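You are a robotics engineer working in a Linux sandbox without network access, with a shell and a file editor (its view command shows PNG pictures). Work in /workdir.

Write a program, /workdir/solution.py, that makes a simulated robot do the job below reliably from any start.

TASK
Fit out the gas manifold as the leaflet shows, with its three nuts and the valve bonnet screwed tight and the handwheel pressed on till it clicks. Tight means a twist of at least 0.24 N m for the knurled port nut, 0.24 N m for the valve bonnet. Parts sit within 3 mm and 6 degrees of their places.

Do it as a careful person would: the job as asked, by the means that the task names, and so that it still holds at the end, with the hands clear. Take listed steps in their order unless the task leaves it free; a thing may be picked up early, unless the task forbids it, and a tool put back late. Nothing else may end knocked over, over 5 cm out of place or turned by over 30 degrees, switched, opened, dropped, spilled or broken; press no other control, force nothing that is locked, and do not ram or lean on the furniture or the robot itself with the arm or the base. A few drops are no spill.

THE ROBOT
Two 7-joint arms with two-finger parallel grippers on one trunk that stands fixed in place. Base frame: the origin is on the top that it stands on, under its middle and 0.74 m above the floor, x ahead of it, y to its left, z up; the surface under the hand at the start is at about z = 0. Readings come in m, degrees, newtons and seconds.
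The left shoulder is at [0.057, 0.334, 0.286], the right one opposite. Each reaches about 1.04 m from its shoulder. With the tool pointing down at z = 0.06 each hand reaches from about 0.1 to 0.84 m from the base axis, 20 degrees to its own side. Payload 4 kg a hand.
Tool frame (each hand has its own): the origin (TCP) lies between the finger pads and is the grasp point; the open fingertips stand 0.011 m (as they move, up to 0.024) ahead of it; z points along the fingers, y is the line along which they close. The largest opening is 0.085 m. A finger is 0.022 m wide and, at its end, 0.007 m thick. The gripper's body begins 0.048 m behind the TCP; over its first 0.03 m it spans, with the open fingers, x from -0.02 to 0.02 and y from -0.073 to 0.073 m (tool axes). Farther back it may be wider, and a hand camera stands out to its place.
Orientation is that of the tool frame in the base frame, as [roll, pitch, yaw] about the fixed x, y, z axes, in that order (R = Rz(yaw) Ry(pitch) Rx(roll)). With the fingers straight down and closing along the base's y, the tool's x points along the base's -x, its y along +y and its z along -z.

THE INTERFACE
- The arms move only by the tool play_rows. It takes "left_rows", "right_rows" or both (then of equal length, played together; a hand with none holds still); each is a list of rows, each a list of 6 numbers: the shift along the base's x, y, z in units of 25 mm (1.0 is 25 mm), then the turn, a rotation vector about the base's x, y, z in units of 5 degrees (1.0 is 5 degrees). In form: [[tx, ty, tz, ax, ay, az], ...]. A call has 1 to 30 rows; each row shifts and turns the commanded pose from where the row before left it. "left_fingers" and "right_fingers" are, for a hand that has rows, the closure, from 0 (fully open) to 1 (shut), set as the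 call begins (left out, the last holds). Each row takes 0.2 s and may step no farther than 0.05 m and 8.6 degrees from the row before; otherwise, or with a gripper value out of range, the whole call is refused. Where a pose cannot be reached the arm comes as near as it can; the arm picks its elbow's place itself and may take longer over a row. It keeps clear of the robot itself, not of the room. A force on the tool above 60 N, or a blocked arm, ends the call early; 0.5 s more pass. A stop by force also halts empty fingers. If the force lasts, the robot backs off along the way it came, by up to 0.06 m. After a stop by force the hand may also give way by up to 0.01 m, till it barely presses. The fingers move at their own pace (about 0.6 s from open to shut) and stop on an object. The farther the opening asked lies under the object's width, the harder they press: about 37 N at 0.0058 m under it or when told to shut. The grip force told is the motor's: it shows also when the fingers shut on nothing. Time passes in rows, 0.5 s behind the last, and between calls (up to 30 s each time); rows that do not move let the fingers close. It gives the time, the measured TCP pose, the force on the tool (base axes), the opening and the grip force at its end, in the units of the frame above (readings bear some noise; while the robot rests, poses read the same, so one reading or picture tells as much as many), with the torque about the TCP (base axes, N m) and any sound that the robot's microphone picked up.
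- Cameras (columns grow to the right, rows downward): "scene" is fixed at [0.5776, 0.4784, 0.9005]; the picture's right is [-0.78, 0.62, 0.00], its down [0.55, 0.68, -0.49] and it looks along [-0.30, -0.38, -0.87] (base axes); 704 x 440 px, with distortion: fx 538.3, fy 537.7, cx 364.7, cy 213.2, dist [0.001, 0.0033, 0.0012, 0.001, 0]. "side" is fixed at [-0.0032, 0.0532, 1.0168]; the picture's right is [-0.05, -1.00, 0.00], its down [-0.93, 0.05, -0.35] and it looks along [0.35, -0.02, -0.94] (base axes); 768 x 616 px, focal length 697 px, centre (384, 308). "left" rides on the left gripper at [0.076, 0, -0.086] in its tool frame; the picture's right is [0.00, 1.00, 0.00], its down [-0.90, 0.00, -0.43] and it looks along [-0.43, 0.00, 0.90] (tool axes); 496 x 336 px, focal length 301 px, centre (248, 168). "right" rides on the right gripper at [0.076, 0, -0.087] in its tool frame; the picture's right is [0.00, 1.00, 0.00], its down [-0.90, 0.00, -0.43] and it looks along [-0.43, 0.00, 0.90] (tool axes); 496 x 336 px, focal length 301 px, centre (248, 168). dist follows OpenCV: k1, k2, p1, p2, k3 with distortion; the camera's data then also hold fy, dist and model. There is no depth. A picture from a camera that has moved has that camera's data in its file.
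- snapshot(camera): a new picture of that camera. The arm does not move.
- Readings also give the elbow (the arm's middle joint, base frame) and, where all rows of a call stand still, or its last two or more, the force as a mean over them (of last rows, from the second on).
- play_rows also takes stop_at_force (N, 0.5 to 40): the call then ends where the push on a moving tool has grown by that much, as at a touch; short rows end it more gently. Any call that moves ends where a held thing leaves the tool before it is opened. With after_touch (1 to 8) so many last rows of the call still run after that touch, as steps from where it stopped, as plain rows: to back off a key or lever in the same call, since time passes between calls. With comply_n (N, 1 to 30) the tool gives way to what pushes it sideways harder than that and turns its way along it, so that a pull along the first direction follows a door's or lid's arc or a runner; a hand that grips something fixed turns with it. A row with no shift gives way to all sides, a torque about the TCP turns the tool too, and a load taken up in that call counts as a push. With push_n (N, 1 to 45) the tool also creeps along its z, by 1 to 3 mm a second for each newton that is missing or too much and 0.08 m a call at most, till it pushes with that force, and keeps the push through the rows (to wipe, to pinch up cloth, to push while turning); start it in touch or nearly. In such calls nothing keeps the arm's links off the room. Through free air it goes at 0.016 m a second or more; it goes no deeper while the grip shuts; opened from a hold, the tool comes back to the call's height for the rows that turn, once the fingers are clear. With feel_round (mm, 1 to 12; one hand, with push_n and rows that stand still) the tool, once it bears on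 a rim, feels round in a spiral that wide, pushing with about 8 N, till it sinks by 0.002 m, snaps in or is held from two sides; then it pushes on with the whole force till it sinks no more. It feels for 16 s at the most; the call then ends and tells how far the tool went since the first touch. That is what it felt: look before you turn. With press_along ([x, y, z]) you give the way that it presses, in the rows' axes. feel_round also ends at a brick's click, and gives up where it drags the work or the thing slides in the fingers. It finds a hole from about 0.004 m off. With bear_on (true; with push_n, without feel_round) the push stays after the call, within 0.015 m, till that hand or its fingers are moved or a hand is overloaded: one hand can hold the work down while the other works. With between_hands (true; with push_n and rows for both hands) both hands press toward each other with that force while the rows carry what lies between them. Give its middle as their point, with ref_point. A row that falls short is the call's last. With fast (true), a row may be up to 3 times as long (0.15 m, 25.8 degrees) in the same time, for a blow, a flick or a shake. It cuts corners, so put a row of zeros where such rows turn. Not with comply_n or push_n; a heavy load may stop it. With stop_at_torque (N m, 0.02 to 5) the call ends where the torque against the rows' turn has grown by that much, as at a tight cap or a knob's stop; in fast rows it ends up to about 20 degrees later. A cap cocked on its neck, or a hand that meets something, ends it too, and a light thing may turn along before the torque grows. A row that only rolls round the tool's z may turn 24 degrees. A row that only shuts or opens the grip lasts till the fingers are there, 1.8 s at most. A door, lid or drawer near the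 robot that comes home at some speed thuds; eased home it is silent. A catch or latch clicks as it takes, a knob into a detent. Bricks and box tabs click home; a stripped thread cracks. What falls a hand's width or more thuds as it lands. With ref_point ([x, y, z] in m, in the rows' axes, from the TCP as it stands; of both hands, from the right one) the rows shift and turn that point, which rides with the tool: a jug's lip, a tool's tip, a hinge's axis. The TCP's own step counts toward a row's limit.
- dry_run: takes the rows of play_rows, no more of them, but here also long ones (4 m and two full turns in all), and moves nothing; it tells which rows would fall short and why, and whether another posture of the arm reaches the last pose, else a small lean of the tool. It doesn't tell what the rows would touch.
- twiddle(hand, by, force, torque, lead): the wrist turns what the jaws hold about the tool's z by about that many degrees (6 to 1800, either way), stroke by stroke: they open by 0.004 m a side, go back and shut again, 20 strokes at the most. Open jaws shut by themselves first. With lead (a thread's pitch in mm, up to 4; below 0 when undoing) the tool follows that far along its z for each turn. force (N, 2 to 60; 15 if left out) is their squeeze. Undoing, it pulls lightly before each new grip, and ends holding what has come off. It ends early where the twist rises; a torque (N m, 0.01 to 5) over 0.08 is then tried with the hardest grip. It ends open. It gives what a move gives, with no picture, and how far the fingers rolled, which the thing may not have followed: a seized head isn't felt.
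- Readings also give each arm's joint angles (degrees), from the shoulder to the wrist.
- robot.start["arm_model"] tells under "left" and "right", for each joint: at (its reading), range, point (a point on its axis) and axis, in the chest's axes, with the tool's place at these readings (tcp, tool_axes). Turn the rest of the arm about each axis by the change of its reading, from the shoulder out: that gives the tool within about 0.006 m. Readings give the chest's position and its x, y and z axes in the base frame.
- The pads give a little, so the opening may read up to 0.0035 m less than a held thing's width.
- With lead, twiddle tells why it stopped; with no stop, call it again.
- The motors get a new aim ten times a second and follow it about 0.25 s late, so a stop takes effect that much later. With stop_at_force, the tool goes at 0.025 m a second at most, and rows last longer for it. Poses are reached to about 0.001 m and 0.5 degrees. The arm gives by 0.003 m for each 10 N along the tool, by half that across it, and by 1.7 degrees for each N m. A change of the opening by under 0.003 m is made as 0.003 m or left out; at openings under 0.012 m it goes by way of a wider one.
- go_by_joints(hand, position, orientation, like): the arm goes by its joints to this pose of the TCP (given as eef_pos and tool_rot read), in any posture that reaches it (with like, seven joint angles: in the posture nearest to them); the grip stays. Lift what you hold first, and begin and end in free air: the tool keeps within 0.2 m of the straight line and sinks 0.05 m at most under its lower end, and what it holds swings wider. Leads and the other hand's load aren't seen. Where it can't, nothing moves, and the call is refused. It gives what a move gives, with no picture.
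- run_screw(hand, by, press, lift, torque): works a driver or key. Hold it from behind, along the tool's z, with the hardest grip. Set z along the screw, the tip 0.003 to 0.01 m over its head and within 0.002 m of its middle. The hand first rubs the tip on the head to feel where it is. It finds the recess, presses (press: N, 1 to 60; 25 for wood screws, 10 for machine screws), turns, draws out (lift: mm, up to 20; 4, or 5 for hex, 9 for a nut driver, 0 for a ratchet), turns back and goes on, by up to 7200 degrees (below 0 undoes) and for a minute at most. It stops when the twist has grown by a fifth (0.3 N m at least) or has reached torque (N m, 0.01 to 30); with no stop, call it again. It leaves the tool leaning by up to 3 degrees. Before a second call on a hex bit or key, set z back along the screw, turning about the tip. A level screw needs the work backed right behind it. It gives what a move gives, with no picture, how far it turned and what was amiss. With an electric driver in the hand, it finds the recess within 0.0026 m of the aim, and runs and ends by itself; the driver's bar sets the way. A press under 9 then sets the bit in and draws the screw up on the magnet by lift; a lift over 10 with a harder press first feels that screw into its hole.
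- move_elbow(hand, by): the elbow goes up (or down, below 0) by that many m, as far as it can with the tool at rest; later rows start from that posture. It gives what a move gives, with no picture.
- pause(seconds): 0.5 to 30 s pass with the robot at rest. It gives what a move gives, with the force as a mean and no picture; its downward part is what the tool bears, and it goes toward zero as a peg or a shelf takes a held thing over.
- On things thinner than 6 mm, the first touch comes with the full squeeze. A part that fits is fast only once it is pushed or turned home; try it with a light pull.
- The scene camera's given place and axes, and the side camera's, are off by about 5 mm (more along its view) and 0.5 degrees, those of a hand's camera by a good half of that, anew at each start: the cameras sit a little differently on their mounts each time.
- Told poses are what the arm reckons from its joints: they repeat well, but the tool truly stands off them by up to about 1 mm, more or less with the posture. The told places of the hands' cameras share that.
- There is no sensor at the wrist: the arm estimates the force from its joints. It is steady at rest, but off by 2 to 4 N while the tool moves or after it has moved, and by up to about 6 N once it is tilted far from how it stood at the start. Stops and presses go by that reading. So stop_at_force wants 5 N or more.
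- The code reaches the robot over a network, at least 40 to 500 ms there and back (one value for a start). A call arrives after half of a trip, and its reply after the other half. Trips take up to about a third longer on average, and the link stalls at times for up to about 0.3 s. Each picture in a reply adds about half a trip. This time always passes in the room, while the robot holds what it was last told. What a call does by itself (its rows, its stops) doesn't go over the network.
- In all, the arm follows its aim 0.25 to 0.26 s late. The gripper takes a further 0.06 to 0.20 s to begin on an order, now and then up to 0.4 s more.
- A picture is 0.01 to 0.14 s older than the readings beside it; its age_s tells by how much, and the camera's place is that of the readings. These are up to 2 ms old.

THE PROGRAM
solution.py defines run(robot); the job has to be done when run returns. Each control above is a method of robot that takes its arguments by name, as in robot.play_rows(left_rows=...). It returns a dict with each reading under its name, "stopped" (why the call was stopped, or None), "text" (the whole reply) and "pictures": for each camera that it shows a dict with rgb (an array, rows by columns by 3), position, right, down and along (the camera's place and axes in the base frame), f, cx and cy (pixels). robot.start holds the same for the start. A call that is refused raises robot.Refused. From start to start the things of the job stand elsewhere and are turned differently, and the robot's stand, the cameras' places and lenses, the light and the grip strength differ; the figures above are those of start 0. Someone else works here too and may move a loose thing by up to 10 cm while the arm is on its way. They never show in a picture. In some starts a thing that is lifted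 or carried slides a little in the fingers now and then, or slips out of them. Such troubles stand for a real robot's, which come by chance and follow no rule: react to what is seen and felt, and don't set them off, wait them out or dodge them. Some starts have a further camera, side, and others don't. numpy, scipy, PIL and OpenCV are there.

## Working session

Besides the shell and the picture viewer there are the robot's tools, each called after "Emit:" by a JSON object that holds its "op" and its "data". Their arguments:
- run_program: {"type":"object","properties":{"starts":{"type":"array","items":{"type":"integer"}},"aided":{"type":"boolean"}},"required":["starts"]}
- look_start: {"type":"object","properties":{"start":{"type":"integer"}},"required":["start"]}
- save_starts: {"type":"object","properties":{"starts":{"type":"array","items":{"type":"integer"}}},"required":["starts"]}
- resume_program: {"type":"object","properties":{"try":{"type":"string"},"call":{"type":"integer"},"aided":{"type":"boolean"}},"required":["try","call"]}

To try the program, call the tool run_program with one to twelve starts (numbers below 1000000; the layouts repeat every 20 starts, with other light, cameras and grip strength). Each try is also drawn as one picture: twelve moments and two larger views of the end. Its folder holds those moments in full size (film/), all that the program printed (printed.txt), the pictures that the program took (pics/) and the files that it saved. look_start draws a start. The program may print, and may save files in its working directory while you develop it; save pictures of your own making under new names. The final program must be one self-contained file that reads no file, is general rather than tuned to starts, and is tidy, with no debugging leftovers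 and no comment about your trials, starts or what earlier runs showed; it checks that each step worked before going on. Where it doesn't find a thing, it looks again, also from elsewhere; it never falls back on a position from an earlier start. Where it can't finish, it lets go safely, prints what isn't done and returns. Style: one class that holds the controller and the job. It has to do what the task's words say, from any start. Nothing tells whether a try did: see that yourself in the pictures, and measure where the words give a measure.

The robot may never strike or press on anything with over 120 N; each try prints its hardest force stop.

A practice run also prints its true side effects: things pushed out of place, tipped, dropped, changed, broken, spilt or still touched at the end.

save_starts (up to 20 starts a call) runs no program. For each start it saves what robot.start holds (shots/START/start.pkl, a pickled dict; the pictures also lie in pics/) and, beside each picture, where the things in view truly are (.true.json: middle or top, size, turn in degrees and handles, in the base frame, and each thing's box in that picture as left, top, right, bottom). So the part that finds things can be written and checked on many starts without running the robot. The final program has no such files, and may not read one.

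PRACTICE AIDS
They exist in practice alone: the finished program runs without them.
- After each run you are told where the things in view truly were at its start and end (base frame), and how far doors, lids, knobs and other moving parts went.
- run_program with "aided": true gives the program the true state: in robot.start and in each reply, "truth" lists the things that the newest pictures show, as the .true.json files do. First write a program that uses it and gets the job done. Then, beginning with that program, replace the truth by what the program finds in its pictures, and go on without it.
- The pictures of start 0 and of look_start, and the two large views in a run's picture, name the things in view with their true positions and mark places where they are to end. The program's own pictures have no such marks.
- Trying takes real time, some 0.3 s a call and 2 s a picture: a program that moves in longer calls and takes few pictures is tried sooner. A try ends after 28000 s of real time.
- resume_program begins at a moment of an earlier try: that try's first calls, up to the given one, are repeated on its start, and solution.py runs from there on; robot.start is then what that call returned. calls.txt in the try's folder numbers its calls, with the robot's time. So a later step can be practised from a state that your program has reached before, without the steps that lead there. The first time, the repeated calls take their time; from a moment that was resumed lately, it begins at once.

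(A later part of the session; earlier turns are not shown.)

```bash
cd /workdir && cat src/30_find.py
```

```text
    # ------------------------------------------------------------------ finding the manifold

    def look(self, hand, target, distance, slant=0.0, earlier=(), angles=None):
        """A picture of target from about slant off the vertical and unlike the earlier ones."""
        if angles is None:
            angles = combinations(range(0, 360, 15), (-15, 0, 15, 30, 45))
        choices = np.array([(*angle, *place) for angle in angles for place in PICTURE_PLACES])
        rays = unit(np.c_[choices[:, 2:], np.ones(len(choices))] @ CAMERA_AXES)
        poses = poses_placing(CAMERA_PLACE + distance * rays, target, choices[:, :2])
        ways = -dot(tool_axes(poses), rays[:, None])
        cost = self.effort(hand, poses) + np.abs(tilt_of(ways) - slant) / 8 + np.abs(choices[:, 2])
        for view in earlier:
            alike = np.degrees(np.arccos(np.clip(ways @ unit(view.place - target), -1, 1)))
            cost += np.maximum(32 - alike, 0) / 5
        lines = target + ways[:, None] * np.linspace(0.04, distance, 16)[:, None]
        there = [thing for name in PORTS for thing in self.stack(name)] + self.loose
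        there = [thing for thing in there if apart(thing.centre, target) < 0.03]
        cost += 4 * (self.room(lines, there).min(axis=1) < 0.008)
        order = [index for index in cost.argsort() if tilt_of(ways[index]) < 55]
        for batch in np.array_split(order, max(len(order) // 100, 1)):
            gaps = self.leeway(hand, poses[batch], self.opening(hand))
            for index in batch[gaps > 0.015][:4]:
                if self.travel(hand, poses[index]):
                    return self.snap(hand)
        raise RuntimeError(f"the {hand} camera cannot get a view of {target.round(3)}")

    @staticmethod
    def patches(mask):
        """The smallest rectangles round the patches of a mask: (middle, longer side) in pixels."""
        closed = cv2.morphologyEx(mask.astype(np.uint8), cv2.MORPH_CLOSE, np.ones((3, 3)))
        outlines = cv2.findContours(closed, cv2.RETR_EXTERNAL, cv2.CHAIN_APPROX_SIMPLE)[0]
        boxes = [cv2.minAreaRect(outline) for outline in outlines if cv2.contourArea(outline) > 25]
        return [(np.array(middle), max(sides) + 1) for middle, sides, _ in boxes]

    def colours_at(self, view, image, points):
        pixels = self.project(view, points).astype(np.float32)
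        return cv2.remap(image, pixels[None], None, cv2.INTER_LINEAR)[0]

    def likeness(self, views, kind, points):
        """How much the points that show have the colour of a kind of part, from 0 to 1."""
        tints = [self.colours_at(view, self.tint(view, SHAPES[kind].colour), points)[
            self.in_sight(view, points)] for view in views]
        return np.concatenate(tints + [[0.0]]).mean()

    def spot_manifold(self, view):
        """Place the kit by the brass vent, the blue plate and the row of ports; False if unseen."""
        def origin_for(vent, yaw):
            return vent * (1, 1, 0) - about(UP, yaw) @ (0, PORTS["VENT"], 0)

        plate = combinations((-0.055, -0.035, 0.03, 0.04), np.linspace(-0.155, 0.155, 32), (0.02,))
        guesses = []
        for pixel, _ in self.patches(self.tint(view, "brass") > 0.6):
            vent = self.point_at_height(view, pixel, PORT_TOP - 0.008)
            blue = [self.colours_at(view, self.tint(view, "blue"),
                                    origin_for(vent, yaw) + plate @ about(UP, yaw).T).mean()
                    for yaw in range(-180, 180)]
            guesses.append((max(blue), vent, np.argmax(blue) - 180))
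        best = (GOOD_SCORE, self.kit_origin, self.kit_yaw)
        for _, vent, rough in sorted(guesses, key=lambda guess: -guess[0])[:3]:
            for yaw in rough + np.arange(-7, 7.1, 0.7):
                self.place_kit(origin_for(vent, yaw), yaw)
                shift, score = self.best_shift([view], self.landmarks(), grid(0.016, 0.0008))
                if score > best[0]:
                    best = (score, self.kit_origin + shift, yaw)
        self.log("manifold", best, [(g[0].round(2), g[2]) for g in guesses])  # DEV
        self.place_kit(*best[1:])
        return best[0] > GOOD_SCORE

    def find_manifold(self, near):
        for ahead, aside in itertools.product((0.0, -0.06, 0.06), (0.0, 0.18, -0.17)):
            pose = np.array([near[0] + ahead, near[1] + aside, 0.25, 0.0, 0.0])
            hand = "left" if pose[1] > -0.1 else "right"
            self.use(hand)
            if self.travel(hand, pose) and self.spot_manifold(self.snap(hand)):
                return
        raise RuntimeError("the manifold was not found")

    def check_kit(self):
        """See whether the kit still lies where it did; if not, measure it and the parts anew."""
        hand = self.hands_for(self.kit_origin)[0]
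        self.use(hand)
        view = self.look(hand, self.kit_point((0, 0, PORT_TOP)), 0.25)
        shift, score = self.best_shift([view], self.landmarks(), grid(0.008, 0.0005))
        self.log("kit check", shift, score)  # DEV
        if score < GOOD_SCORE or np.linalg.norm(shift) > 0.0025:
            self.find_manifold(self.kit_origin - (0.03, 0, 0))
            self.loose = []
            self.calibrate(self.hands_for(self.kit_origin)[0])
            self.take_inventory()

    def calibrate(self, hand):
        """Measure the manifold's place with a camera.

        This also tells how the camera sits on its mount and what colour it gives the grey board.
        """
        self.use(hand)
        views = []
        for heading, pitch, slant, along in CALIBRATION_VIEWS:
            target = self.kit_point((0, SIDE[hand] * along, PORT_TOP))
            angles = combinations(self.kit_yaw + SIDE[hand] * heading + np.array((0, -15, 15)),
                                  (pitch,))
            with contextlib.suppress(RuntimeError):
                views.append(self.look(hand, target, 0.2, slant, (), angles))
        self.log("calibration views", len(views))  # DEV
        if len(views) < 3:
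            raise RuntimeError(f"the {hand} camera could not be calibrated")
        board = self.kit_point(combinations((-0.1, -0.08, 0.08), np.linspace(-0.2, 0.2, 21),
                                            (BOARD[1][2],)))
        greys = [self.colours_at(view, view.raw, board)[self.in_sight(view, board)]
                 for view in views]
        grey = np.median(np.concatenate(greys), axis=0)
        self.white[hand] = grey.mean() / grey
        for view in views:
            self.apply_calibration(view)
        score = self.adjust(views)
        self.log("calibrated", hand, self.mount[hand][:3] * 1000, np.degrees(self.mount[hand][3:]), self.kit_origin, self.kit_yaw, score, grey)  # DEV
        if score < GOOD_SCORE:
            raise RuntimeError(f"the {hand} camera does not show the ports clearly")
        self.calibrated.add(hand)
        return self.kit_origin, self.kit_yaw

    # ------------------------------------------------------------------ finding the parts

    def open_floor(self, view):
        """Masks of the work area in a picture: all that shows, less the plate, less the label."""
        rows, columns = view.raw.shape[:2]
        pixels = np.stack(np.meshgrid(np.arange(1.5, columns, 4), np.arange(1.5, rows, 4)), axis=-1)
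        ends = self.point_at_height(view, pixels, 0.029)
        lines = np.linspace(ends, ends + 0.55 * (view.place - ends), 20, axis=2)
        lying = [thing for thing in self.loose if thing.stand is None]
        shown = ((self.room(lines, lying).min(axis=-1) > 0.005)
                 & self.in_sight(view, ends, 0, 0.006)
                 & (box_distance(self.kit_coordinates(ends), WORK_AREA) < 0)
                 & (apart(ends, view.place) < 1.3 * view.place[2]))
        high, low = (self.point_at_height(view, pixels, height) for height in (0.02, 0.01))
        on_plate, on_board = self.kit_coordinates(high), self.kit_coordinates(low)
        plain = shown & (np.min([box_distance(on_plate, PLATE), box_distance(on_board, PLATE),
                                 box_distance(self.bench_coordinates(low), LEAFLET)], 0) > 0.003)
        masks = (shown, plain, plain & (box_distance(on_board, LABEL) > 0.004))
        return [cv2.resize(np.uint8(mask), (columns, rows), interpolation=cv2.INTER_NEAREST) > 0
                for mask in masks]

    def steel_spots(self, view, plain):
        """Pixels round which sharp colourless edges run in all directions, with their strength."""
        light = np.log(view.rgb.mean(axis=2) + 40)
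        slope = (cv2.Sobel(light, -1, 1, 0) + 1j * cv2.Sobel(light, -1, 0, 1)) / 4
        pixel_size = (view.place[2] - 0.02) / view.focal
        coloured = np.max([self.tint(view, colour) for colour in ("brass", "red", "blue", "green")],
                          axis=0) > 0.6
        masked = cv2.dilate((coloured | ~plain).astype(np.uint8),
                            np.ones((2 * int(0.005 / pixel_size) + 1,) * 2))
        sharp, turn = np.where(masked, 0, np.maximum(np.abs(slope) - 0.07, 0)), 2 * np.angle(slope)
        sigma = 0.011 / pixel_size
        total, *straight = (sigma * cv2.GaussianBlur(sharp * share, (0, 0), sigma)
                            for share in (1, np.cos(turn), np.sin(turn)))
        density = total - np.hypot(*straight)
        peaks = (density == cv2.dilate(density, np.ones((int(4 * sigma),) * 2))) & (density > 0.35)
        spots = np.argwhere(peaks)
        self.log("  steel", [(self.point_at_height(view, s[::-1], 0.03)[:2].round(3).tolist(), round(float(density[tuple(s)]), 2)) for s in spots])  # DEV
        return [(spot[::-1], density[tuple(spot)]) for spot in spots]

    def sightings(self, view, kinds):
        """Rough bodies for what in a picture might be loose parts of these kinds."""
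        shown, plain, not_blue = self.open_floor(view)
        found = []
        for kind in kinds:
            form = SHAPES[kind]
            length = form.top - form.foot
            diagonal = np.hypot(2 * form.radius, length)
            if form.colour is None:
                spots = [(pixel, None, score) for pixel, score in self.steel_spots(view, plain)]
            else:
                ground = {"blue": not_blue, "white": not_blue}.get(form.colour, shown)
                mask = ((self.tint(view, form.colour) > 0.6) & ground).astype(np.uint8)
                if form.colour in ("black", "white"):  # thin strips are edges in light or shade
                    thin = round(1.3 * form.radius * view.focal / view.place[2])
                    mask = cv2.morphologyEx(mask, cv2.MORPH_OPEN, cv2.getStructuringElement(
                        cv2.MORPH_ELLIPSE, (thin, thin)))
                spots = [(pixel, size, 1.0) for pixel, size in self.patches(mask)]
            for pixel, size, strength in spots:
                place = self.point_at_height(view, pixel, 0.01 + min(length / 2, 0.02))
                if size is not None:
                    size *= (place - view.place) @ view.axes[2] / view.focal
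                    if not 1.7 * form.radius < size < 1.2 * diagonal + 0.003:
                        continue
                found.append(body(kind, place))
                found[-1].score = strength
        return found, shown

    def take_stock(self, view, kinds):
        """Bring the list of loose parts up to date with a picture.

        Gives what was sighted in it and the mask of what it shows.
        """
        sighted, shown = self.sightings(view, kinds)
        core = cv2.erode(shown.astype(np.float32), np.ones((25, 25)), borderValue=0)
        fresh = sighted
        for thing in self.loose:
            again = [new for new in sighted
                     if new.kind == thing.kind and apart(new.centre, thing.centre) < 0.025]
            fresh = [new for new in fresh if not any(new is old for old in again)]
            if again:
                thing.score, thing.missed = max(thing.score, again[0].score), 0
            elif thing.kind in kinds and thing.stand is None:
                thing.missed += self.colours_at(view, core, thing.centre[None])[0] > 0.5
        self.loose = [thing for thing in self.loose if thing.missed < 2] + fresh
        nuts = sorted(self.known("nut"), key=lambda nut: -nut.score)
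        spare_nuts = nuts[sum(kind == "nut" for kind, _ in self.to_do()):]
        for thing in spare_nuts + self.known("ferrule"):
            on_bonnet = any(apart(bonnet.centre, thing.centre) < 0.023
                            for bonnet in self.known("bonnet"))
            if on_bonnet or (thing.kind == "nut" and thing.score < 0.8):
                self.forget(thing)
        return sighted, shown

    def known(self, kind):
        return [thing for thing in self.loose if thing.kind == kind]

    def forget(self, *things):
        self.loose = [other for other in self.loose if not any(other is thing for thing in things)]

    def survey(self, kinds, start, distance, slant, until=None):
        """Look over the work area, outward from start, till all is seen or until() holds."""
        low, high = WORK_AREA
        cells = self.kit_point(combinations(np.arange(low[0] + 0.02, high[0], 0.025),
                                            np.arange(low[1] + 0.02, high[1], 0.025), (0.03,)))
        cells = cells[self.room(cells, self.loose) > 0.0075]
        while len(cells):
            first = cells[apart(cells, start).argmin()]
            target = cells[apart(cells, first) < 0.16].mean(axis=0)
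            hand = self.hands_for(target)[0]
            self.use(hand)
            seen = apart(cells, first) < 0.03
            try:
                view = self.look(hand, target, distance, slant)
            except RuntimeError:
                self.log("survey view skipped", target)  # DEV
                cells = cells[~seen]
                continue
            shown = self.take_stock(view, kinds)[1].astype(np.float32)
            shown[:20], shown[-20:], shown[:, :20], shown[:, -20:] = 0, 0, 0, 0
            cells = cells[~seen & (self.colours_at(view, shown, cells) < 0.5)]
            self.log("survey", hand, target, len(cells), [(t.kind, t.centre[:2].round(3).tolist()) for t in self.loose if t.stand is None])  # DEV
            if until is not None and until():
                return

    def read_stores(self):
        """See which pegs carry a ring and which tube stands in which hole of the rack."""
        places = self.kit_point(PEGS + RACK_HOLES)
        hand = self.hands_for(places.mean(axis=0))[0]
        self.use(hand)
        self.loose = [thing for thing in self.loose if thing.stand is None]
        stored = [body("ring", place, stand=body("peg", place)) for place in places[:3]]
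        stored += [body("blanking rod", place, stand=body("rack hole", place))
                   for place in places[3:]]
        self.loose += stored
        views = []
        for target in places[[1, 3, 5]]:
            views.append(self.look(hand, target, 0.22, 20, views))
        for thing in stored:
            if thing.kind == "ring":
                kinds, offsets = ["ring"], 0.8 * (rim_points(thing)[:8] - thing.centre)
            else:
                kinds, offsets = TUBES.values(), np.outer(np.linspace(-0.01, 0.03, 9), UP)
            likeness = {kind: self.likeness(views, kind, thing.centre + offsets) for kind in kinds}
            self.log("stored", thing.centre, likeness)  # DEV
            self.forget(thing)
            kind = max(likeness, key=likeness.get)
            if likeness[kind] > 0.3:
                self.loose.append(body(kind, thing.centre, stand=thing.stand))

    def take_inventory(self):
        self.read_stores()
        self.survey(SCATTERED, self.kit_point((-0.2, 0.45, 0)), *OVERVIEW)

    def inspect(self, thing):
        """Measure a loose part from close by; None if it is not there."""
        hand = self.hands_for(thing.centre)[0]
        self.use(hand)
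        self.set_fingers(hand, FULL_OPENING)
        if thing.stand is not None:
            views = [self.look(hand, thing.centre + thing.shape.top * UP / 2, 0.19, 15)]
            found = self.relocate(views, thing, 0.003, [thing.stand])
        else:
            views, places = [], []
            for slant in (0, 28, 28):
                views.append(self.look(hand, thing.centre, 0.19, slant, views))
                sighted = self.take_stock(views[-1], {thing.kind, *SCATTERED})[0]
                places += [new.centre for new in sighted
                           if new.kind == thing.kind and apart(new.centre, thing.centre) < 0.025]
                if places:
                    thing.centre = np.median(places, axis=0)
                elif slant:
                    self.log("inspect: nothing at", thing.kind, thing.centre)  # DEV
                    self.forget(thing)
                    return None
            found = self.resolve(views, thing.kind, thing.centre)
            if found.kind in EITHER_WAY_UP and tilt_of(found.axis) > 75:
                local = self.kit_coordinates(found.centre)
                off_board = about(UP, self.kit_yaw) @ (local - np.clip(local, *BOARD)) * (1, 1, 0)
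                found.axis *= np.copysign(1, found.axis @ (thing.axis + 100 * off_board))
        self.log("inspected", found.kind, found.centre, tilt_of(found.axis), found.axis, found.score, self.check(found))  # DEV
        self.forget(thing)
        needed = GOOD_SCORE if thing.stand is None else FAIR_SCORE
        if found.score < needed + 0.15 * (found.shape.colour == "white"):  # white takes any edge
            return None
        self.forget(*(other for other in self.loose  # other sightings of the same thing
                      if body_distance(other.centre, found) < 0.7 * other.shape.radius
                      or other.kind == found.kind in TUBES.values()))
        self.loose.append(found)
        return found

    def locate(self, kind, near):
        """Find and measure a loose part of a kind, the nearest to a point first."""
        def inspect_known():
            for _ in range(4):
                if self.known(kind) and not found:
                    nearest = min(self.known(kind), key=lambda thing: apart(thing.centre, near))
                    self.last_seen[kind] = nearest.centre
                    try:
                        found.extend(filter(None, [self.inspect(nearest)]))
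                    finally:
                        self.forget(nearest)
            return bool(found)

        found = []
        if not inspect_known() and kind not in SCATTERED:
            self.read_stores()
        if not inspect_known():
            views = SEARCH_VIEWS[self.searches[kind] % len(SEARCH_VIEWS)]
            self.searches[kind] += 1
            self.survey([kind], self.last_seen.get(kind, near), *views, inspect_known)
        if not found:
            raise RuntimeError(f"no loose {kind} was found")
        self.searches[kind] = 0
        return found[0]
```

```bash
cd /workdir && cat src/40_handle.py
```

```text
    # ------------------------------------------------------------------ picking up

    def check_hold(self, hand, shows=True):
        """Raise if the part that a hand should hold has left its fingers."""
        held = self.held[hand]
        if held is not None and (abs(self.opening(hand) - held.width) > 0.003 or not shows):
            self.held[hand] = None
            self.last_seen[held.kind] = self.position(hand)
            self.log("LOST", held.kind, self.position(hand), self.opening(hand))  # DEV
            raise RuntimeError(f"the {held.kind} is not in the fingers")

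    @staticmethod
    def in_tool(thing, place, axes, width):
        """A thing as it is held by fingers that are width apart."""
        held = body(thing.kind, (thing.centre - place) @ axes, thing.axis @ axes)
        held.width = width
        return held

    @staticmethod
    def upright_pitch(held):
        """The tool's pitch at which a held part stands upright."""
        return np.degrees(np.arctan2(held.axis[0], -held.axis[2]))

    @staticmethod
    def headings_across(thing):
        """The headings at which the fingers close at right angles to a thing's axis."""
        facing = np.degrees(np.arctan2(thing.axis[1], thing.axis[0]))
        return np.arange(0, 360, 10) if tilt_of(thing.axis) < 1 else facing + np.array([0, 180])

    @staticmethod
    def in_base(held, place, axes):
        return body(held.kind, place + axes @ held.centre, axes @ held.axis)

    def grasp_options(self, hand, thing, point, choices, width):
        """Grasp poses and their costs, which are infinite where a grasp is blocked or too slight.

        A choice is a heading, a pitch, and how far the point lies off the pads' middle line and
        behind the fingertips.
        """
        tip = tip_reach(width)
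        poses = poses_placing(np.c_[choices[:, 2], 0 * choices[:, 2], tip - choices[:, 3]], point,
                              choices[:, :2])
        slope = np.radians(choices[:, 1])
        poses[:, 2] = np.maximum(poses[:, 2], self.floor_height(thing.centre) + 0.0002
                                 + tip * np.cos(slope) + HALF_PAD * np.abs(np.sin(slope)))
        barrel = thing.centre + thing.shape.barrel[:, None] * thing.axis
        local = (barrel - poses[:, None, :3]) @ tool_axes(poses)
        depths = np.minimum(tip - local[..., 2], HALF_PAD - 0.0005 - np.abs(local[..., 0]))
        gripped = 0.0005 * (depths > 0.0005).sum(axis=1)
        usable = np.flatnonzero(gripped >= min(0.004, 0.0003 * len(barrel)))
        for way, opening, gap in ((poses, width, 0.0), (poses, width + NARROW, 0.0),
                                  (backed_off(poses), width + NARROW, 0.003)):
            usable = usable[self.leeway(hand, way[usable], opening, [thing]) > gap]
        spare = self.leeway(hand, shifted(poses[usable], 0.007 * UP), width + 0.02, [thing])
        costs = np.full(len(poses), np.inf)
        lacks = (0.008 - spare, 0.008 - gripped[usable], 3 * (0.004 - depths[usable].max(axis=1)))
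        costs[usable] = (400 * np.maximum(lacks, 0).sum(axis=0) + 100 * np.abs(choices[usable, 2])
                         + np.abs(choices[usable, 1]) / 40)
        failed = sum((apart(poses, pose) < 0.02) & (np.abs(wrap(poses[:, 3] - pose[3])) < 25)
                     & (np.abs(poses[:, 4] - pose[4]) < 12) for pose in self.failed_grasps)
        return poses, costs + np.where(failed > 1, np.inf, 8 * failed)

    def slide_gaps(self, hand, thing, pose, held, slides):
        """The least clearance of a part that is slid by each of the shifts and then lifted.

        It is -1 where the arm itself would touch something.
        """
        shares = np.linspace(0.2, 1, 5)[:, None, None]
        shifts = np.concatenate([shares * slides + 0.002 * UP, slides + shares * LIFT * UP])
        poses = shifted(np.tile(pose, (*shifts.shape[:2], 1)), shifts).reshape(-1, 5)
        gaps = self.clearance(hand, poses, held.width, held, [thing], READY[OTHER[hand]])
        gaps[self.leeway(hand, poses, held.width, [thing]) < 0] = -1
        return gaps.reshape(len(shifts), -1).min(axis=0)

    def way_out(self, hand, thing, grasp, held):
        """The poses that lift a grasped part, after drawing it out from under what is over it."""
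        slides = np.r_[np.zeros((1, 3)), star(0.015, 0.03, 0.045)]
        if thing.stand is not None or self.slide_gaps(hand, thing, grasp, held, slides[:1])[0] > 0:
            return [shifted(grasp, LIFT * UP)]
        gaps = np.minimum(self.slide_gaps(hand, thing, grasp, held, slides), 0.002)
        slide = slides[(gaps - 0.02 * np.linalg.norm(slides, axis=1)).argmax()]
        self.log("  way out", slide, gaps[0], gaps.max())  # DEV
        return [shifted(grasp, slide + height * UP) for height in (0.001, LIFT)]

    def can_carry(self, hand, thing, grasp, held, goals):
        """Whether there is a way to a grasp on a thing, and from it to one of the goals."""
        away, near = READY[OTHER[hand]], backed_off(grasp)
        lifted = self.way_out(hand, thing, grasp, held)[-1]
        return (len(goals) > 0
                and self.route(hand, self.aim[hand], near, held.width + NARROW, None, (), away)
                and any(self.route(hand, lifted, goal, held.width, held, [thing], away)
                        for goal in goals))

    def seating_poses(self, hand, held, port):
        """The poses at all headings that hold a part upright on its port, with their clearances."""
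        angles = combinations(range(0, 360, 15), [self.upright_pitch(held)])
        place = np.r_[self.port(port).centre[:2], held.shape.rest]
        poses = poses_placing(held.centre, place, angles)
        return poses, np.minimum(self.leeway(hand, poses, held.width) + 0.001,
                                 self.leeway(hand, poses, held.width + 0.012, self.stack(port)))

    def fitting_grasp(self, thing, port, steepest):
        """A hand and pose that take a part so that it can go straight on its port, or None."""
        form, width = thing.shape, 2 * thing.shape.radius
        point = thing.centre + form.pinch * thing.axis
        choices = combinations(self.headings_across(thing), range(-steepest, steepest + 1, 5),
                               (0.0, -0.006, 0.006, -0.009, 0.009) if steepest > 20 else (0.0,),
                               (0.0, -0.0015, -0.003, -0.0045))
        options = []
        for rank, hand in enumerate(self.hands_for(thing.centre)):
            poses, costs = self.grasp_options(hand, thing, point, choices, width)
            axes = thing.axis @ tool_axes(poses)
            after = np.abs(np.degrees(np.arctan2(axes[:, 0], -axes[:, 2])))
            costs += (self.effort(hand, poses) + rank - 1000 * choices[:, 3]
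                      + (after + np.abs(choices[:, 1])) / 4)
            costs[after > steepest + 1] = np.inf
            options += [(costs[index], hand, poses[index]) for index in costs.argsort()[:20]
                        if np.isfinite(costs[index])]
        for _, hand, pose in sorted(options, key=lambda option: option[0]):
            held = self.in_tool(thing, pose[:3], tool_axes(pose), width)
            seated, gaps = self.seating_poses(hand, held, port)
            above = shifted(seated[gaps > 0], (0.06 - form.foot) * UP)
            if len(above) > 2 and self.can_carry(hand, thing, pose, held, above[::len(above) // 3]):
                self.log("grasp", hand, pose, self.upright_pitch(held), _)  # DEV
                return hand, pose
        return None

    def pick(self, hand, thing, pose, width):
        """Grasp a part at a pose, after a last look at it, and lift it clear."""
        self.use(hand)
        soft = thing.kind == "ring" and thing.stand is None  # only its peg keeps a ring round
        back = -BACK_OFF * tool_axes(pose)[:, 2]
        gaps = self.leeway(hand, np.array([pose, backed_off(pose)]), width + WIDE, [thing])
        slack = NARROW if soft or gaps[0] < 0 or gaps[1] < 0.003 else WIDE
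        self.set_fingers(hand, width + slack)
        if not self.travel(hand, shifted(pose, back)):
            raise RuntimeError(f"there is no way to the {thing.kind}")
        view = self.snap(hand)
        again = self.relocate([view], thing, 0.003, [thing.stand] if thing.stand else [])
        self.log("  last look", again.centre - thing.centre, again.score, view.tcp - self.aim[hand][:3])  # DEV
        self.last_seen[thing.kind] = thing.centre
        if again.score < 0.42 * thing.score:
            raise RuntimeError(f"the {thing.kind} is no longer where it was seen")
        self.take_up_pose(hand)
        pose = np.r_[pose[:3] + again.centre - thing.centre, self.aim[hand][3], pose[4]]
        self.go(hand, shifted(pose, back * 0.8))
        self.play(hand, [pose], step=0.004, stop_at_force=8.0)
        if np.linalg.norm(self.aim[hand][:3] - pose[:3]) > 0.003:
            self.failed_grasps.append(pose)
            self.go(hand, shifted(pose, back))
            raise RuntimeError(f"the fingers met something on the way to the {thing.kind}")
        if thing.kind == "ring":
            self.line_up(hand, pose[:3])
        if soft and self.touch_down(hand, 0.003, 6.0, 0.001):
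            self.go(hand, shifted(self.aim[hand], 0.001 * UP))
        self.set_fingers(hand, width - (0.0045 if soft else 0.006))
        self.log("  gripped", self.opening(hand), self.position(hand) - pose[:3], self.reading[hand + "_grip_force"])  # DEV
        if not max(width - 0.003 - 0.004 * soft, 0.001) < self.opening(hand) < width + 0.003:
            self.failed_grasps.append(pose)
            self.set_fingers(hand, max(self.opening(hand), width) + slack)
            self.go(hand, shifted(pose, back))
            raise RuntimeError(f"the fingers missed the {thing.kind}")
        held = self.held[hand] = self.in_tool(again, self.position(hand), tool_axes(pose),
                                              self.opening(hand))
        held.centre[1] = 0.0
        self.forget(thing)
        self.full_holes = [hole for hole in self.full_holes
                           if apart(self.kit_point(hole), thing.centre) > 0.008]
        self.go(hand, *self.way_out(hand, thing, pose, held), step=0.012)
        self.check_hold(hand)
        if soft:
            self.measure_held(hand, self.snap(hand))
        self.log("  lifted", held.centre, self.check_held(hand))  # DEV

    def measure_held(self, hand, view):
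        """See how the part sits in the fingers now; gives its body in the base frame."""
        self.check_hold(hand)
        held = self.held[hand]
        expected = self.in_base(held, view.tcp, view.tool)
        if held.width < 0.005:  # a ring that is held by its faces is hidden between the pads
            return expected
        if held.kind == "ring" and held.width < 2 * held.shape.radius - 0.002:  # it is squashed
            points = expected.centre + grid(0.008, 0.001)
            green = self.colours_at(view, self.tint(view, "green"), points)
            self.log("  green", (green > 0.6).mean(), self.check_held(hand))  # DEV
            self.check_hold(hand, (green > 0.6).mean() > 0.03)
            return expected
        pivot = expected.centre + (held.shape.pinch + held.shape.top) / 2 * expected.axis
        fits = []
        for swing, slide in SLIPS:
            turn = about(view.tool[:, 1], swing)
            guess = body(held.kind, pivot + turn @ (expected.centre - pivot), turn @ expected.axis)
            slides = np.outer(np.arange(-slide, slide + 0.1, 0.5) / 1000, view.tool[:, 2])
            guess.centre += self.best_shift([view], [guess], slides)[0]
            fits.append(self.refine([view], guess, (0.0005, 0.0005, 0.002),
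                                    (0.3, 6.0 if swing else 1.0, 0.3), (), view.tool))
        found = max(fits, key=lambda fit: fit.score + 0.1 * (fit is fits[0]))
        if found.score < FAIR_SCORE:
            found = expected
        seen = self.in_tool(found, view.tcp, view.tool, held.width)
        self.log("  held", seen.centre, seen.axis, "was", held.centre, [round(float(f.score), 2) for f in fits], self.check_held(hand))  # DEV
        held.centre, held.axis = seen.centre, seen.axis
        return found

    # ------------------------------------------------------------------ setting down

    def free_spots(self, hand, near, without):
        """Bare places on the board where a hand can pick from straight above, nearest first."""
        spots = self.kit_point(combinations(np.arange(-0.16, 0.081, 0.04),
                                            np.arange(-0.32, 0.321, 0.04), (BOARD[1][2],)))
        angles = np.tile((90.0 * SIDE[hand], 0.0), (len(spots), 1))
        above = poses_placing((0, 0, 0.03), spots, angles)
        round_about = spots[:, None] + grid(0.04, 0.02, (0.008,))
        spots = spots[(self.room(round_about, without).min(axis=1) > 0.0075)
                      & (self.leeway(hand, above, 0.06, without) > 0.005)]
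        return spots[apart(spots, near).argsort()]

    def resting_poses(self, hand, held, pitch, spots, without=()):
        """Clear poses with this pitch that hold a part over one of the spots, the best first."""
        choices = combinations(range(len(spots)), range(0, 360, 20))
        level = np.r_[0, 0, 0, 0, pitch]
        axes, fingers = tool_axes(level), tool_balls(held.width)
        height = max(resting_height(held.shape, tilt_of(axes @ held.axis)),
                     ((held.centre - fingers[:, :3]) @ axes[2] + fingers[:, 3]).max())
        places = spots[choices[:, 0].astype(int)] + (height + 0.001) * UP
        angles = np.c_[choices[:, 1], np.full(len(choices), pitch)]
        poses = poses_placing(held.centre, places, angles)
        poses = poses[self.leeway(hand, poses, held.width, without) > 0.0005]
        for way in (backed_off, lambda poses: shifted(poses, 0.03 * UP)):
            poses = poses[self.leeway(hand, way(poses), held.width + WIDE, without) > 0.012]
        cost = self.effort(hand, poses)
        if len(poses) and tilt_of(axes @ held.axis) > 45:
            cost -= 4 * self.ways_to_raise(poses[:, :3] + tool_axes(poses) @ held.centre,
                                           tool_axes(poses) @ held.axis, without)
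        return shifted(poses[cost.argsort()], 0.025 * UP)

    def ways_to_raise(self, centres, axes, without):
        """For each way that a part might lie: how many steep grasps could reach it from its top."""
        facing = np.degrees(np.arctan2(axes[:, 1], axes[:, 0]))
        count = 0
        for hand, (turn, pitch) in itertools.product(SIDE, ((0, 50), (180, -35))):
            angles = np.c_[facing + turn, np.full(len(axes), pitch)]
            poses = poses_placing((0, 0, 0.035), centres, angles)
            count += np.minimum(self.leeway(hand, poses, 0.04, without),
                                self.leeway(hand, backed_off(poses), 0.04, without)) > 0.005
        return count

    def set_down(self, hand, pitches):
        """Put the held part on a free spot of the board, with the tool at one of the pitches."""
        held = self.held[hand]
        spots = self.free_spots(hand, self.aim[hand][:3], ())
        if not any(self.travel(hand, pose) for pitch in pitches for some in (spots[:8], spots[8:])
                   for pose in self.resting_poses(hand, held, pitch, some)[:24:4]):
            raise RuntimeError(f"there is no place to put the {held.kind} down")
        seen = self.measure_held(hand, self.snap(hand))
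        underside = seen.centre[2] - resting_height(held.shape, tilt_of(seen.axis))
        lowest = min(underside, self.lowest(hand, self.aim[hand]))
        self.touch_down(hand, lowest - self.floor_height(seen.centre) - 0.0003)
        left = self.let_go(hand)
        if left.kind in TUBES.values() and tilt_of(left.axis) < 5:
            place = np.r_[left.centre[:2], BOARD[1][2] + resting_height(left.shape, 0)]
            left = body(left.kind, place, stand=body("bare spot", place))
        self.loose.append(left)

    def empty_hands(self):
        """Put down whatever is held: standing if that can be done, or else lying."""
        for hand, held in self.held.items():
            if held is not None:
                self.check_hold(hand)
                pitches = self.upright_pitch(held) + np.array([0, 90, -90, 180, -180])
                self.set_down(hand, [*pitches[np.abs(pitches) < 61], 0])

    def lowest(self, hand, pose):
        """The height of the fingers' lowest corner at a pose."""
        centres, radii = arm_balls(hand, pose[None], self.opening(hand))
        return (centres[0, :, 2] - radii).min()

    def let_go(self, hand):
        """Open the fingers and draw them away; gives the body of the part as it was left."""
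        self.check_hold(hand)
        pose, held = self.aim[hand], self.held[hand]
        left = self.in_base(held, pose[:3], tool_axes(pose))
        left.score = 1.0
        self.held[hand] = None
        self.last_seen[held.kind] = left.centre
        self.set_fingers(hand, held.width + 0.012)
        self.go(hand, backed_off(pose), step=0.012)
        return left

    def turning_plans(self, hand, thing):
        """Ways to grasp a part and set it down again, standing or lying, each with its cost."""
        form, tilt = thing.shape, tilt_of(thing.axis)
        steady = min(0.6 * np.degrees(np.arctan2(form.radius, -form.foot)), 25)
        across = self.headings_across(thing)
        grips = [(across, 2 * form.radius, form.barrel.mean())]
        if thing.kind in TUBES.values() and tilt > 1:
            grips += [(across, 2 * form.radius, along) for along in (-0.025, 0.025)]
        if abs(tilt - 90) < 8 and thing.kind != "bonnet":
            grips.append((across + 90, form.top - form.foot, form.barrel.mean()))
        off_middle = (-0.006, 0.0, 0.006) if tilt < 1 else np.linspace(-0.009, 0.009, 7)
        spots_on_pad = combinations(off_middle, np.linspace(-0.005, 0.007, 7))
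        for headings, width, along in grips:
            choices = np.array([(*angles, *spot) for angles in combinations(headings, PITCHES)
                                for spot in spots_on_pad])
            poses, costs = self.grasp_options(hand, thing, thing.centre + along * thing.axis,
                                              choices, width)
            axes = tool_axes(poses)
            centres = ((thing.centre - poses[:, None, :3]) @ axes)[:, 0]
            for pitch in PITCHES:
                up = tool_axes(np.r_[0, 0, 0, 0, pitch])[2]
                after = np.degrees(np.arccos(np.clip(thing.axis @ axes @ up, -1, 1)))
                corner = tip_reach(width) * up[2] - HALF_PAD * abs(up[0])
                drop = np.maximum(centres @ up - resting_height(form, after) - corner + 0.001, 0)
                stands = (after < steady) & (thing.kind not in TUBES.values())
                total = costs + 700 * drop + abs(pitch) / 40 + np.select(
                    [drop > 0.003, stands, np.abs(after - 90) < 6, after > 170],
                    [np.inf, 2 * after / steady, 20, 30], np.inf)
                best = total.reshape(-1, len(spots_on_pad)).argmin(axis=1)
                for index in best + len(spots_on_pad) * np.arange(len(best)):
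                    if np.isfinite(total[index]):
                        yield SimpleNamespace(cost=total[index], hand=hand, pose=poses[index],
                                              width=width, pitch=pitch, stands=stands[index])

    def turning_plan(self, thing):
        """The best way to take a part to a free spot, standing if possible, or None."""
        hands = self.hands_for(thing.centre)
        spots = {hand: self.free_spots(hand, thing.centre, [thing])[::3] for hand in hands}
        plans = sorted((plan for hand in hands for plan in self.turning_plans(hand, thing)),
                       key=lambda plan: plan.cost + 1.5 * hands.index(plan.hand))
        for stands in (True, False):
            for plan in [plan for plan in plans if plan.stands == stands][:30]:
                held = self.in_tool(thing, plan.pose[:3], tool_axes(plan.pose), plan.width)
                goals = self.resting_poses(plan.hand, held, plan.pitch, spots[plan.hand], [thing])
                if self.can_carry(plan.hand, thing, plan.pose, held, goals[:12:4]):
                    self.log("turning plan", vars(plan), held.centre)  # DEV
                    return plan
        return None

    def drag_clear(self, thing):
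        """Draw a part to where it has more room, with the shut fingertips pressing on its top."""
        points, slides = rim_points(thing), star(0.03, 0.05)
        heights = points @ (UP - thing.axis * thing.axis[2] * (abs(thing.axis[2]) < 0.7))
        points = points[heights > heights.max() - 0.0006]
        choices = combinations(range(len(points)), range(0, 360, 15), range(-30, 31, 10))
        lowest_edge = np.outer(np.sign(choices[:, 2]), (-HALF_PAD, 0, 0)) + tip_reach(0.0) * UP
        poses = poses_placing(lowest_edge, points[choices[:, 0].astype(int)], choices[:, 1:])
        ends = (thing.centre + slides)[:, None] + grid(0.015, 0.015, (0.03, 0.05))
        roominess = np.minimum(self.room(ends, [thing]).min(axis=1), 0.03)
        for hand in self.hands_for(thing.centre):
            spare = np.minimum(self.leeway(hand, shifted(poses, 0.005 * UP), 0.0, [thing]), 0.008)
            spare[self.leeway(hand, poses, 0.0, [thing]) < 0.001] = -1
            cost = (self.effort(hand, poses) + np.abs(choices[:, 2]) / 5 - 1000 * spare
                    + 100 * apart(poses, thing.centre))
            for pose in poses[[index for index in cost.argsort()[:30] if spare[index] > 0]]:
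                held = self.in_tool(thing, pose[:3], tool_axes(pose), 0.0)
                gaps = np.minimum(self.slide_gaps(hand, thing, pose, held, slides), 0.001)
                slide = slides[(10 * gaps + roominess - 0.1 * apart(slides, 0 * UP)).argmax()]
                self.use(hand)
                self.set_fingers(hand, 0.0)
                if gaps.max() > -1 and self.travel(hand, shifted(pose, 0.02 * UP)):
                    self.log("drag", hand, pose, slide, gaps.max(), spare.max())  # DEV
                    self.touch_down(hand, 0.024, 6.0, 0.002)
                    pressing = shifted(self.aim[hand], -0.001 * UP)
                    self.play(hand, [pressing, shifted(pressing, slide)], 0.004, stop_at_force=15.0)
                    self.log("  dragged", self.position(hand) - pose[:3], self.reading[hand + "_wrist_force"])  # DEV
                    thing.centre = thing.centre + (self.position(hand) - pose[:3]) * (0.8, 0.8, 0)
                    self.go(hand, shifted(self.aim[hand], LIFT * UP), step=0.012)
                    return
        raise RuntimeError(f"no grasp was found for the {thing.kind}")

    def fetch(self, kind, port):
        """Get a part of a kind into a hand so that it can be held upright; gives that hand."""
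        near = self.port(port).centre
        for _ in range(5):
            thing = self.locate(kind, near)
            grasp = self.fitting_grasp(thing, port, 20)
            plan = None if grasp else self.turning_plan(thing)
            if not grasp and not (plan and plan.stands):
                grasp = self.fitting_grasp(thing, port, 55)
            if grasp:
                self.pick(grasp[0], thing, grasp[1], 2 * thing.shape.radius)
                return grasp[0]
            if plan:
                self.pick(plan.hand, thing, plan.pose, plan.width)
                self.set_down(plan.hand, [plan.pitch])
            else:
                self.drag_clear(thing)
            near = self.last_seen[kind]
        raise RuntimeError(f"the {kind} could not be stood upright")
```

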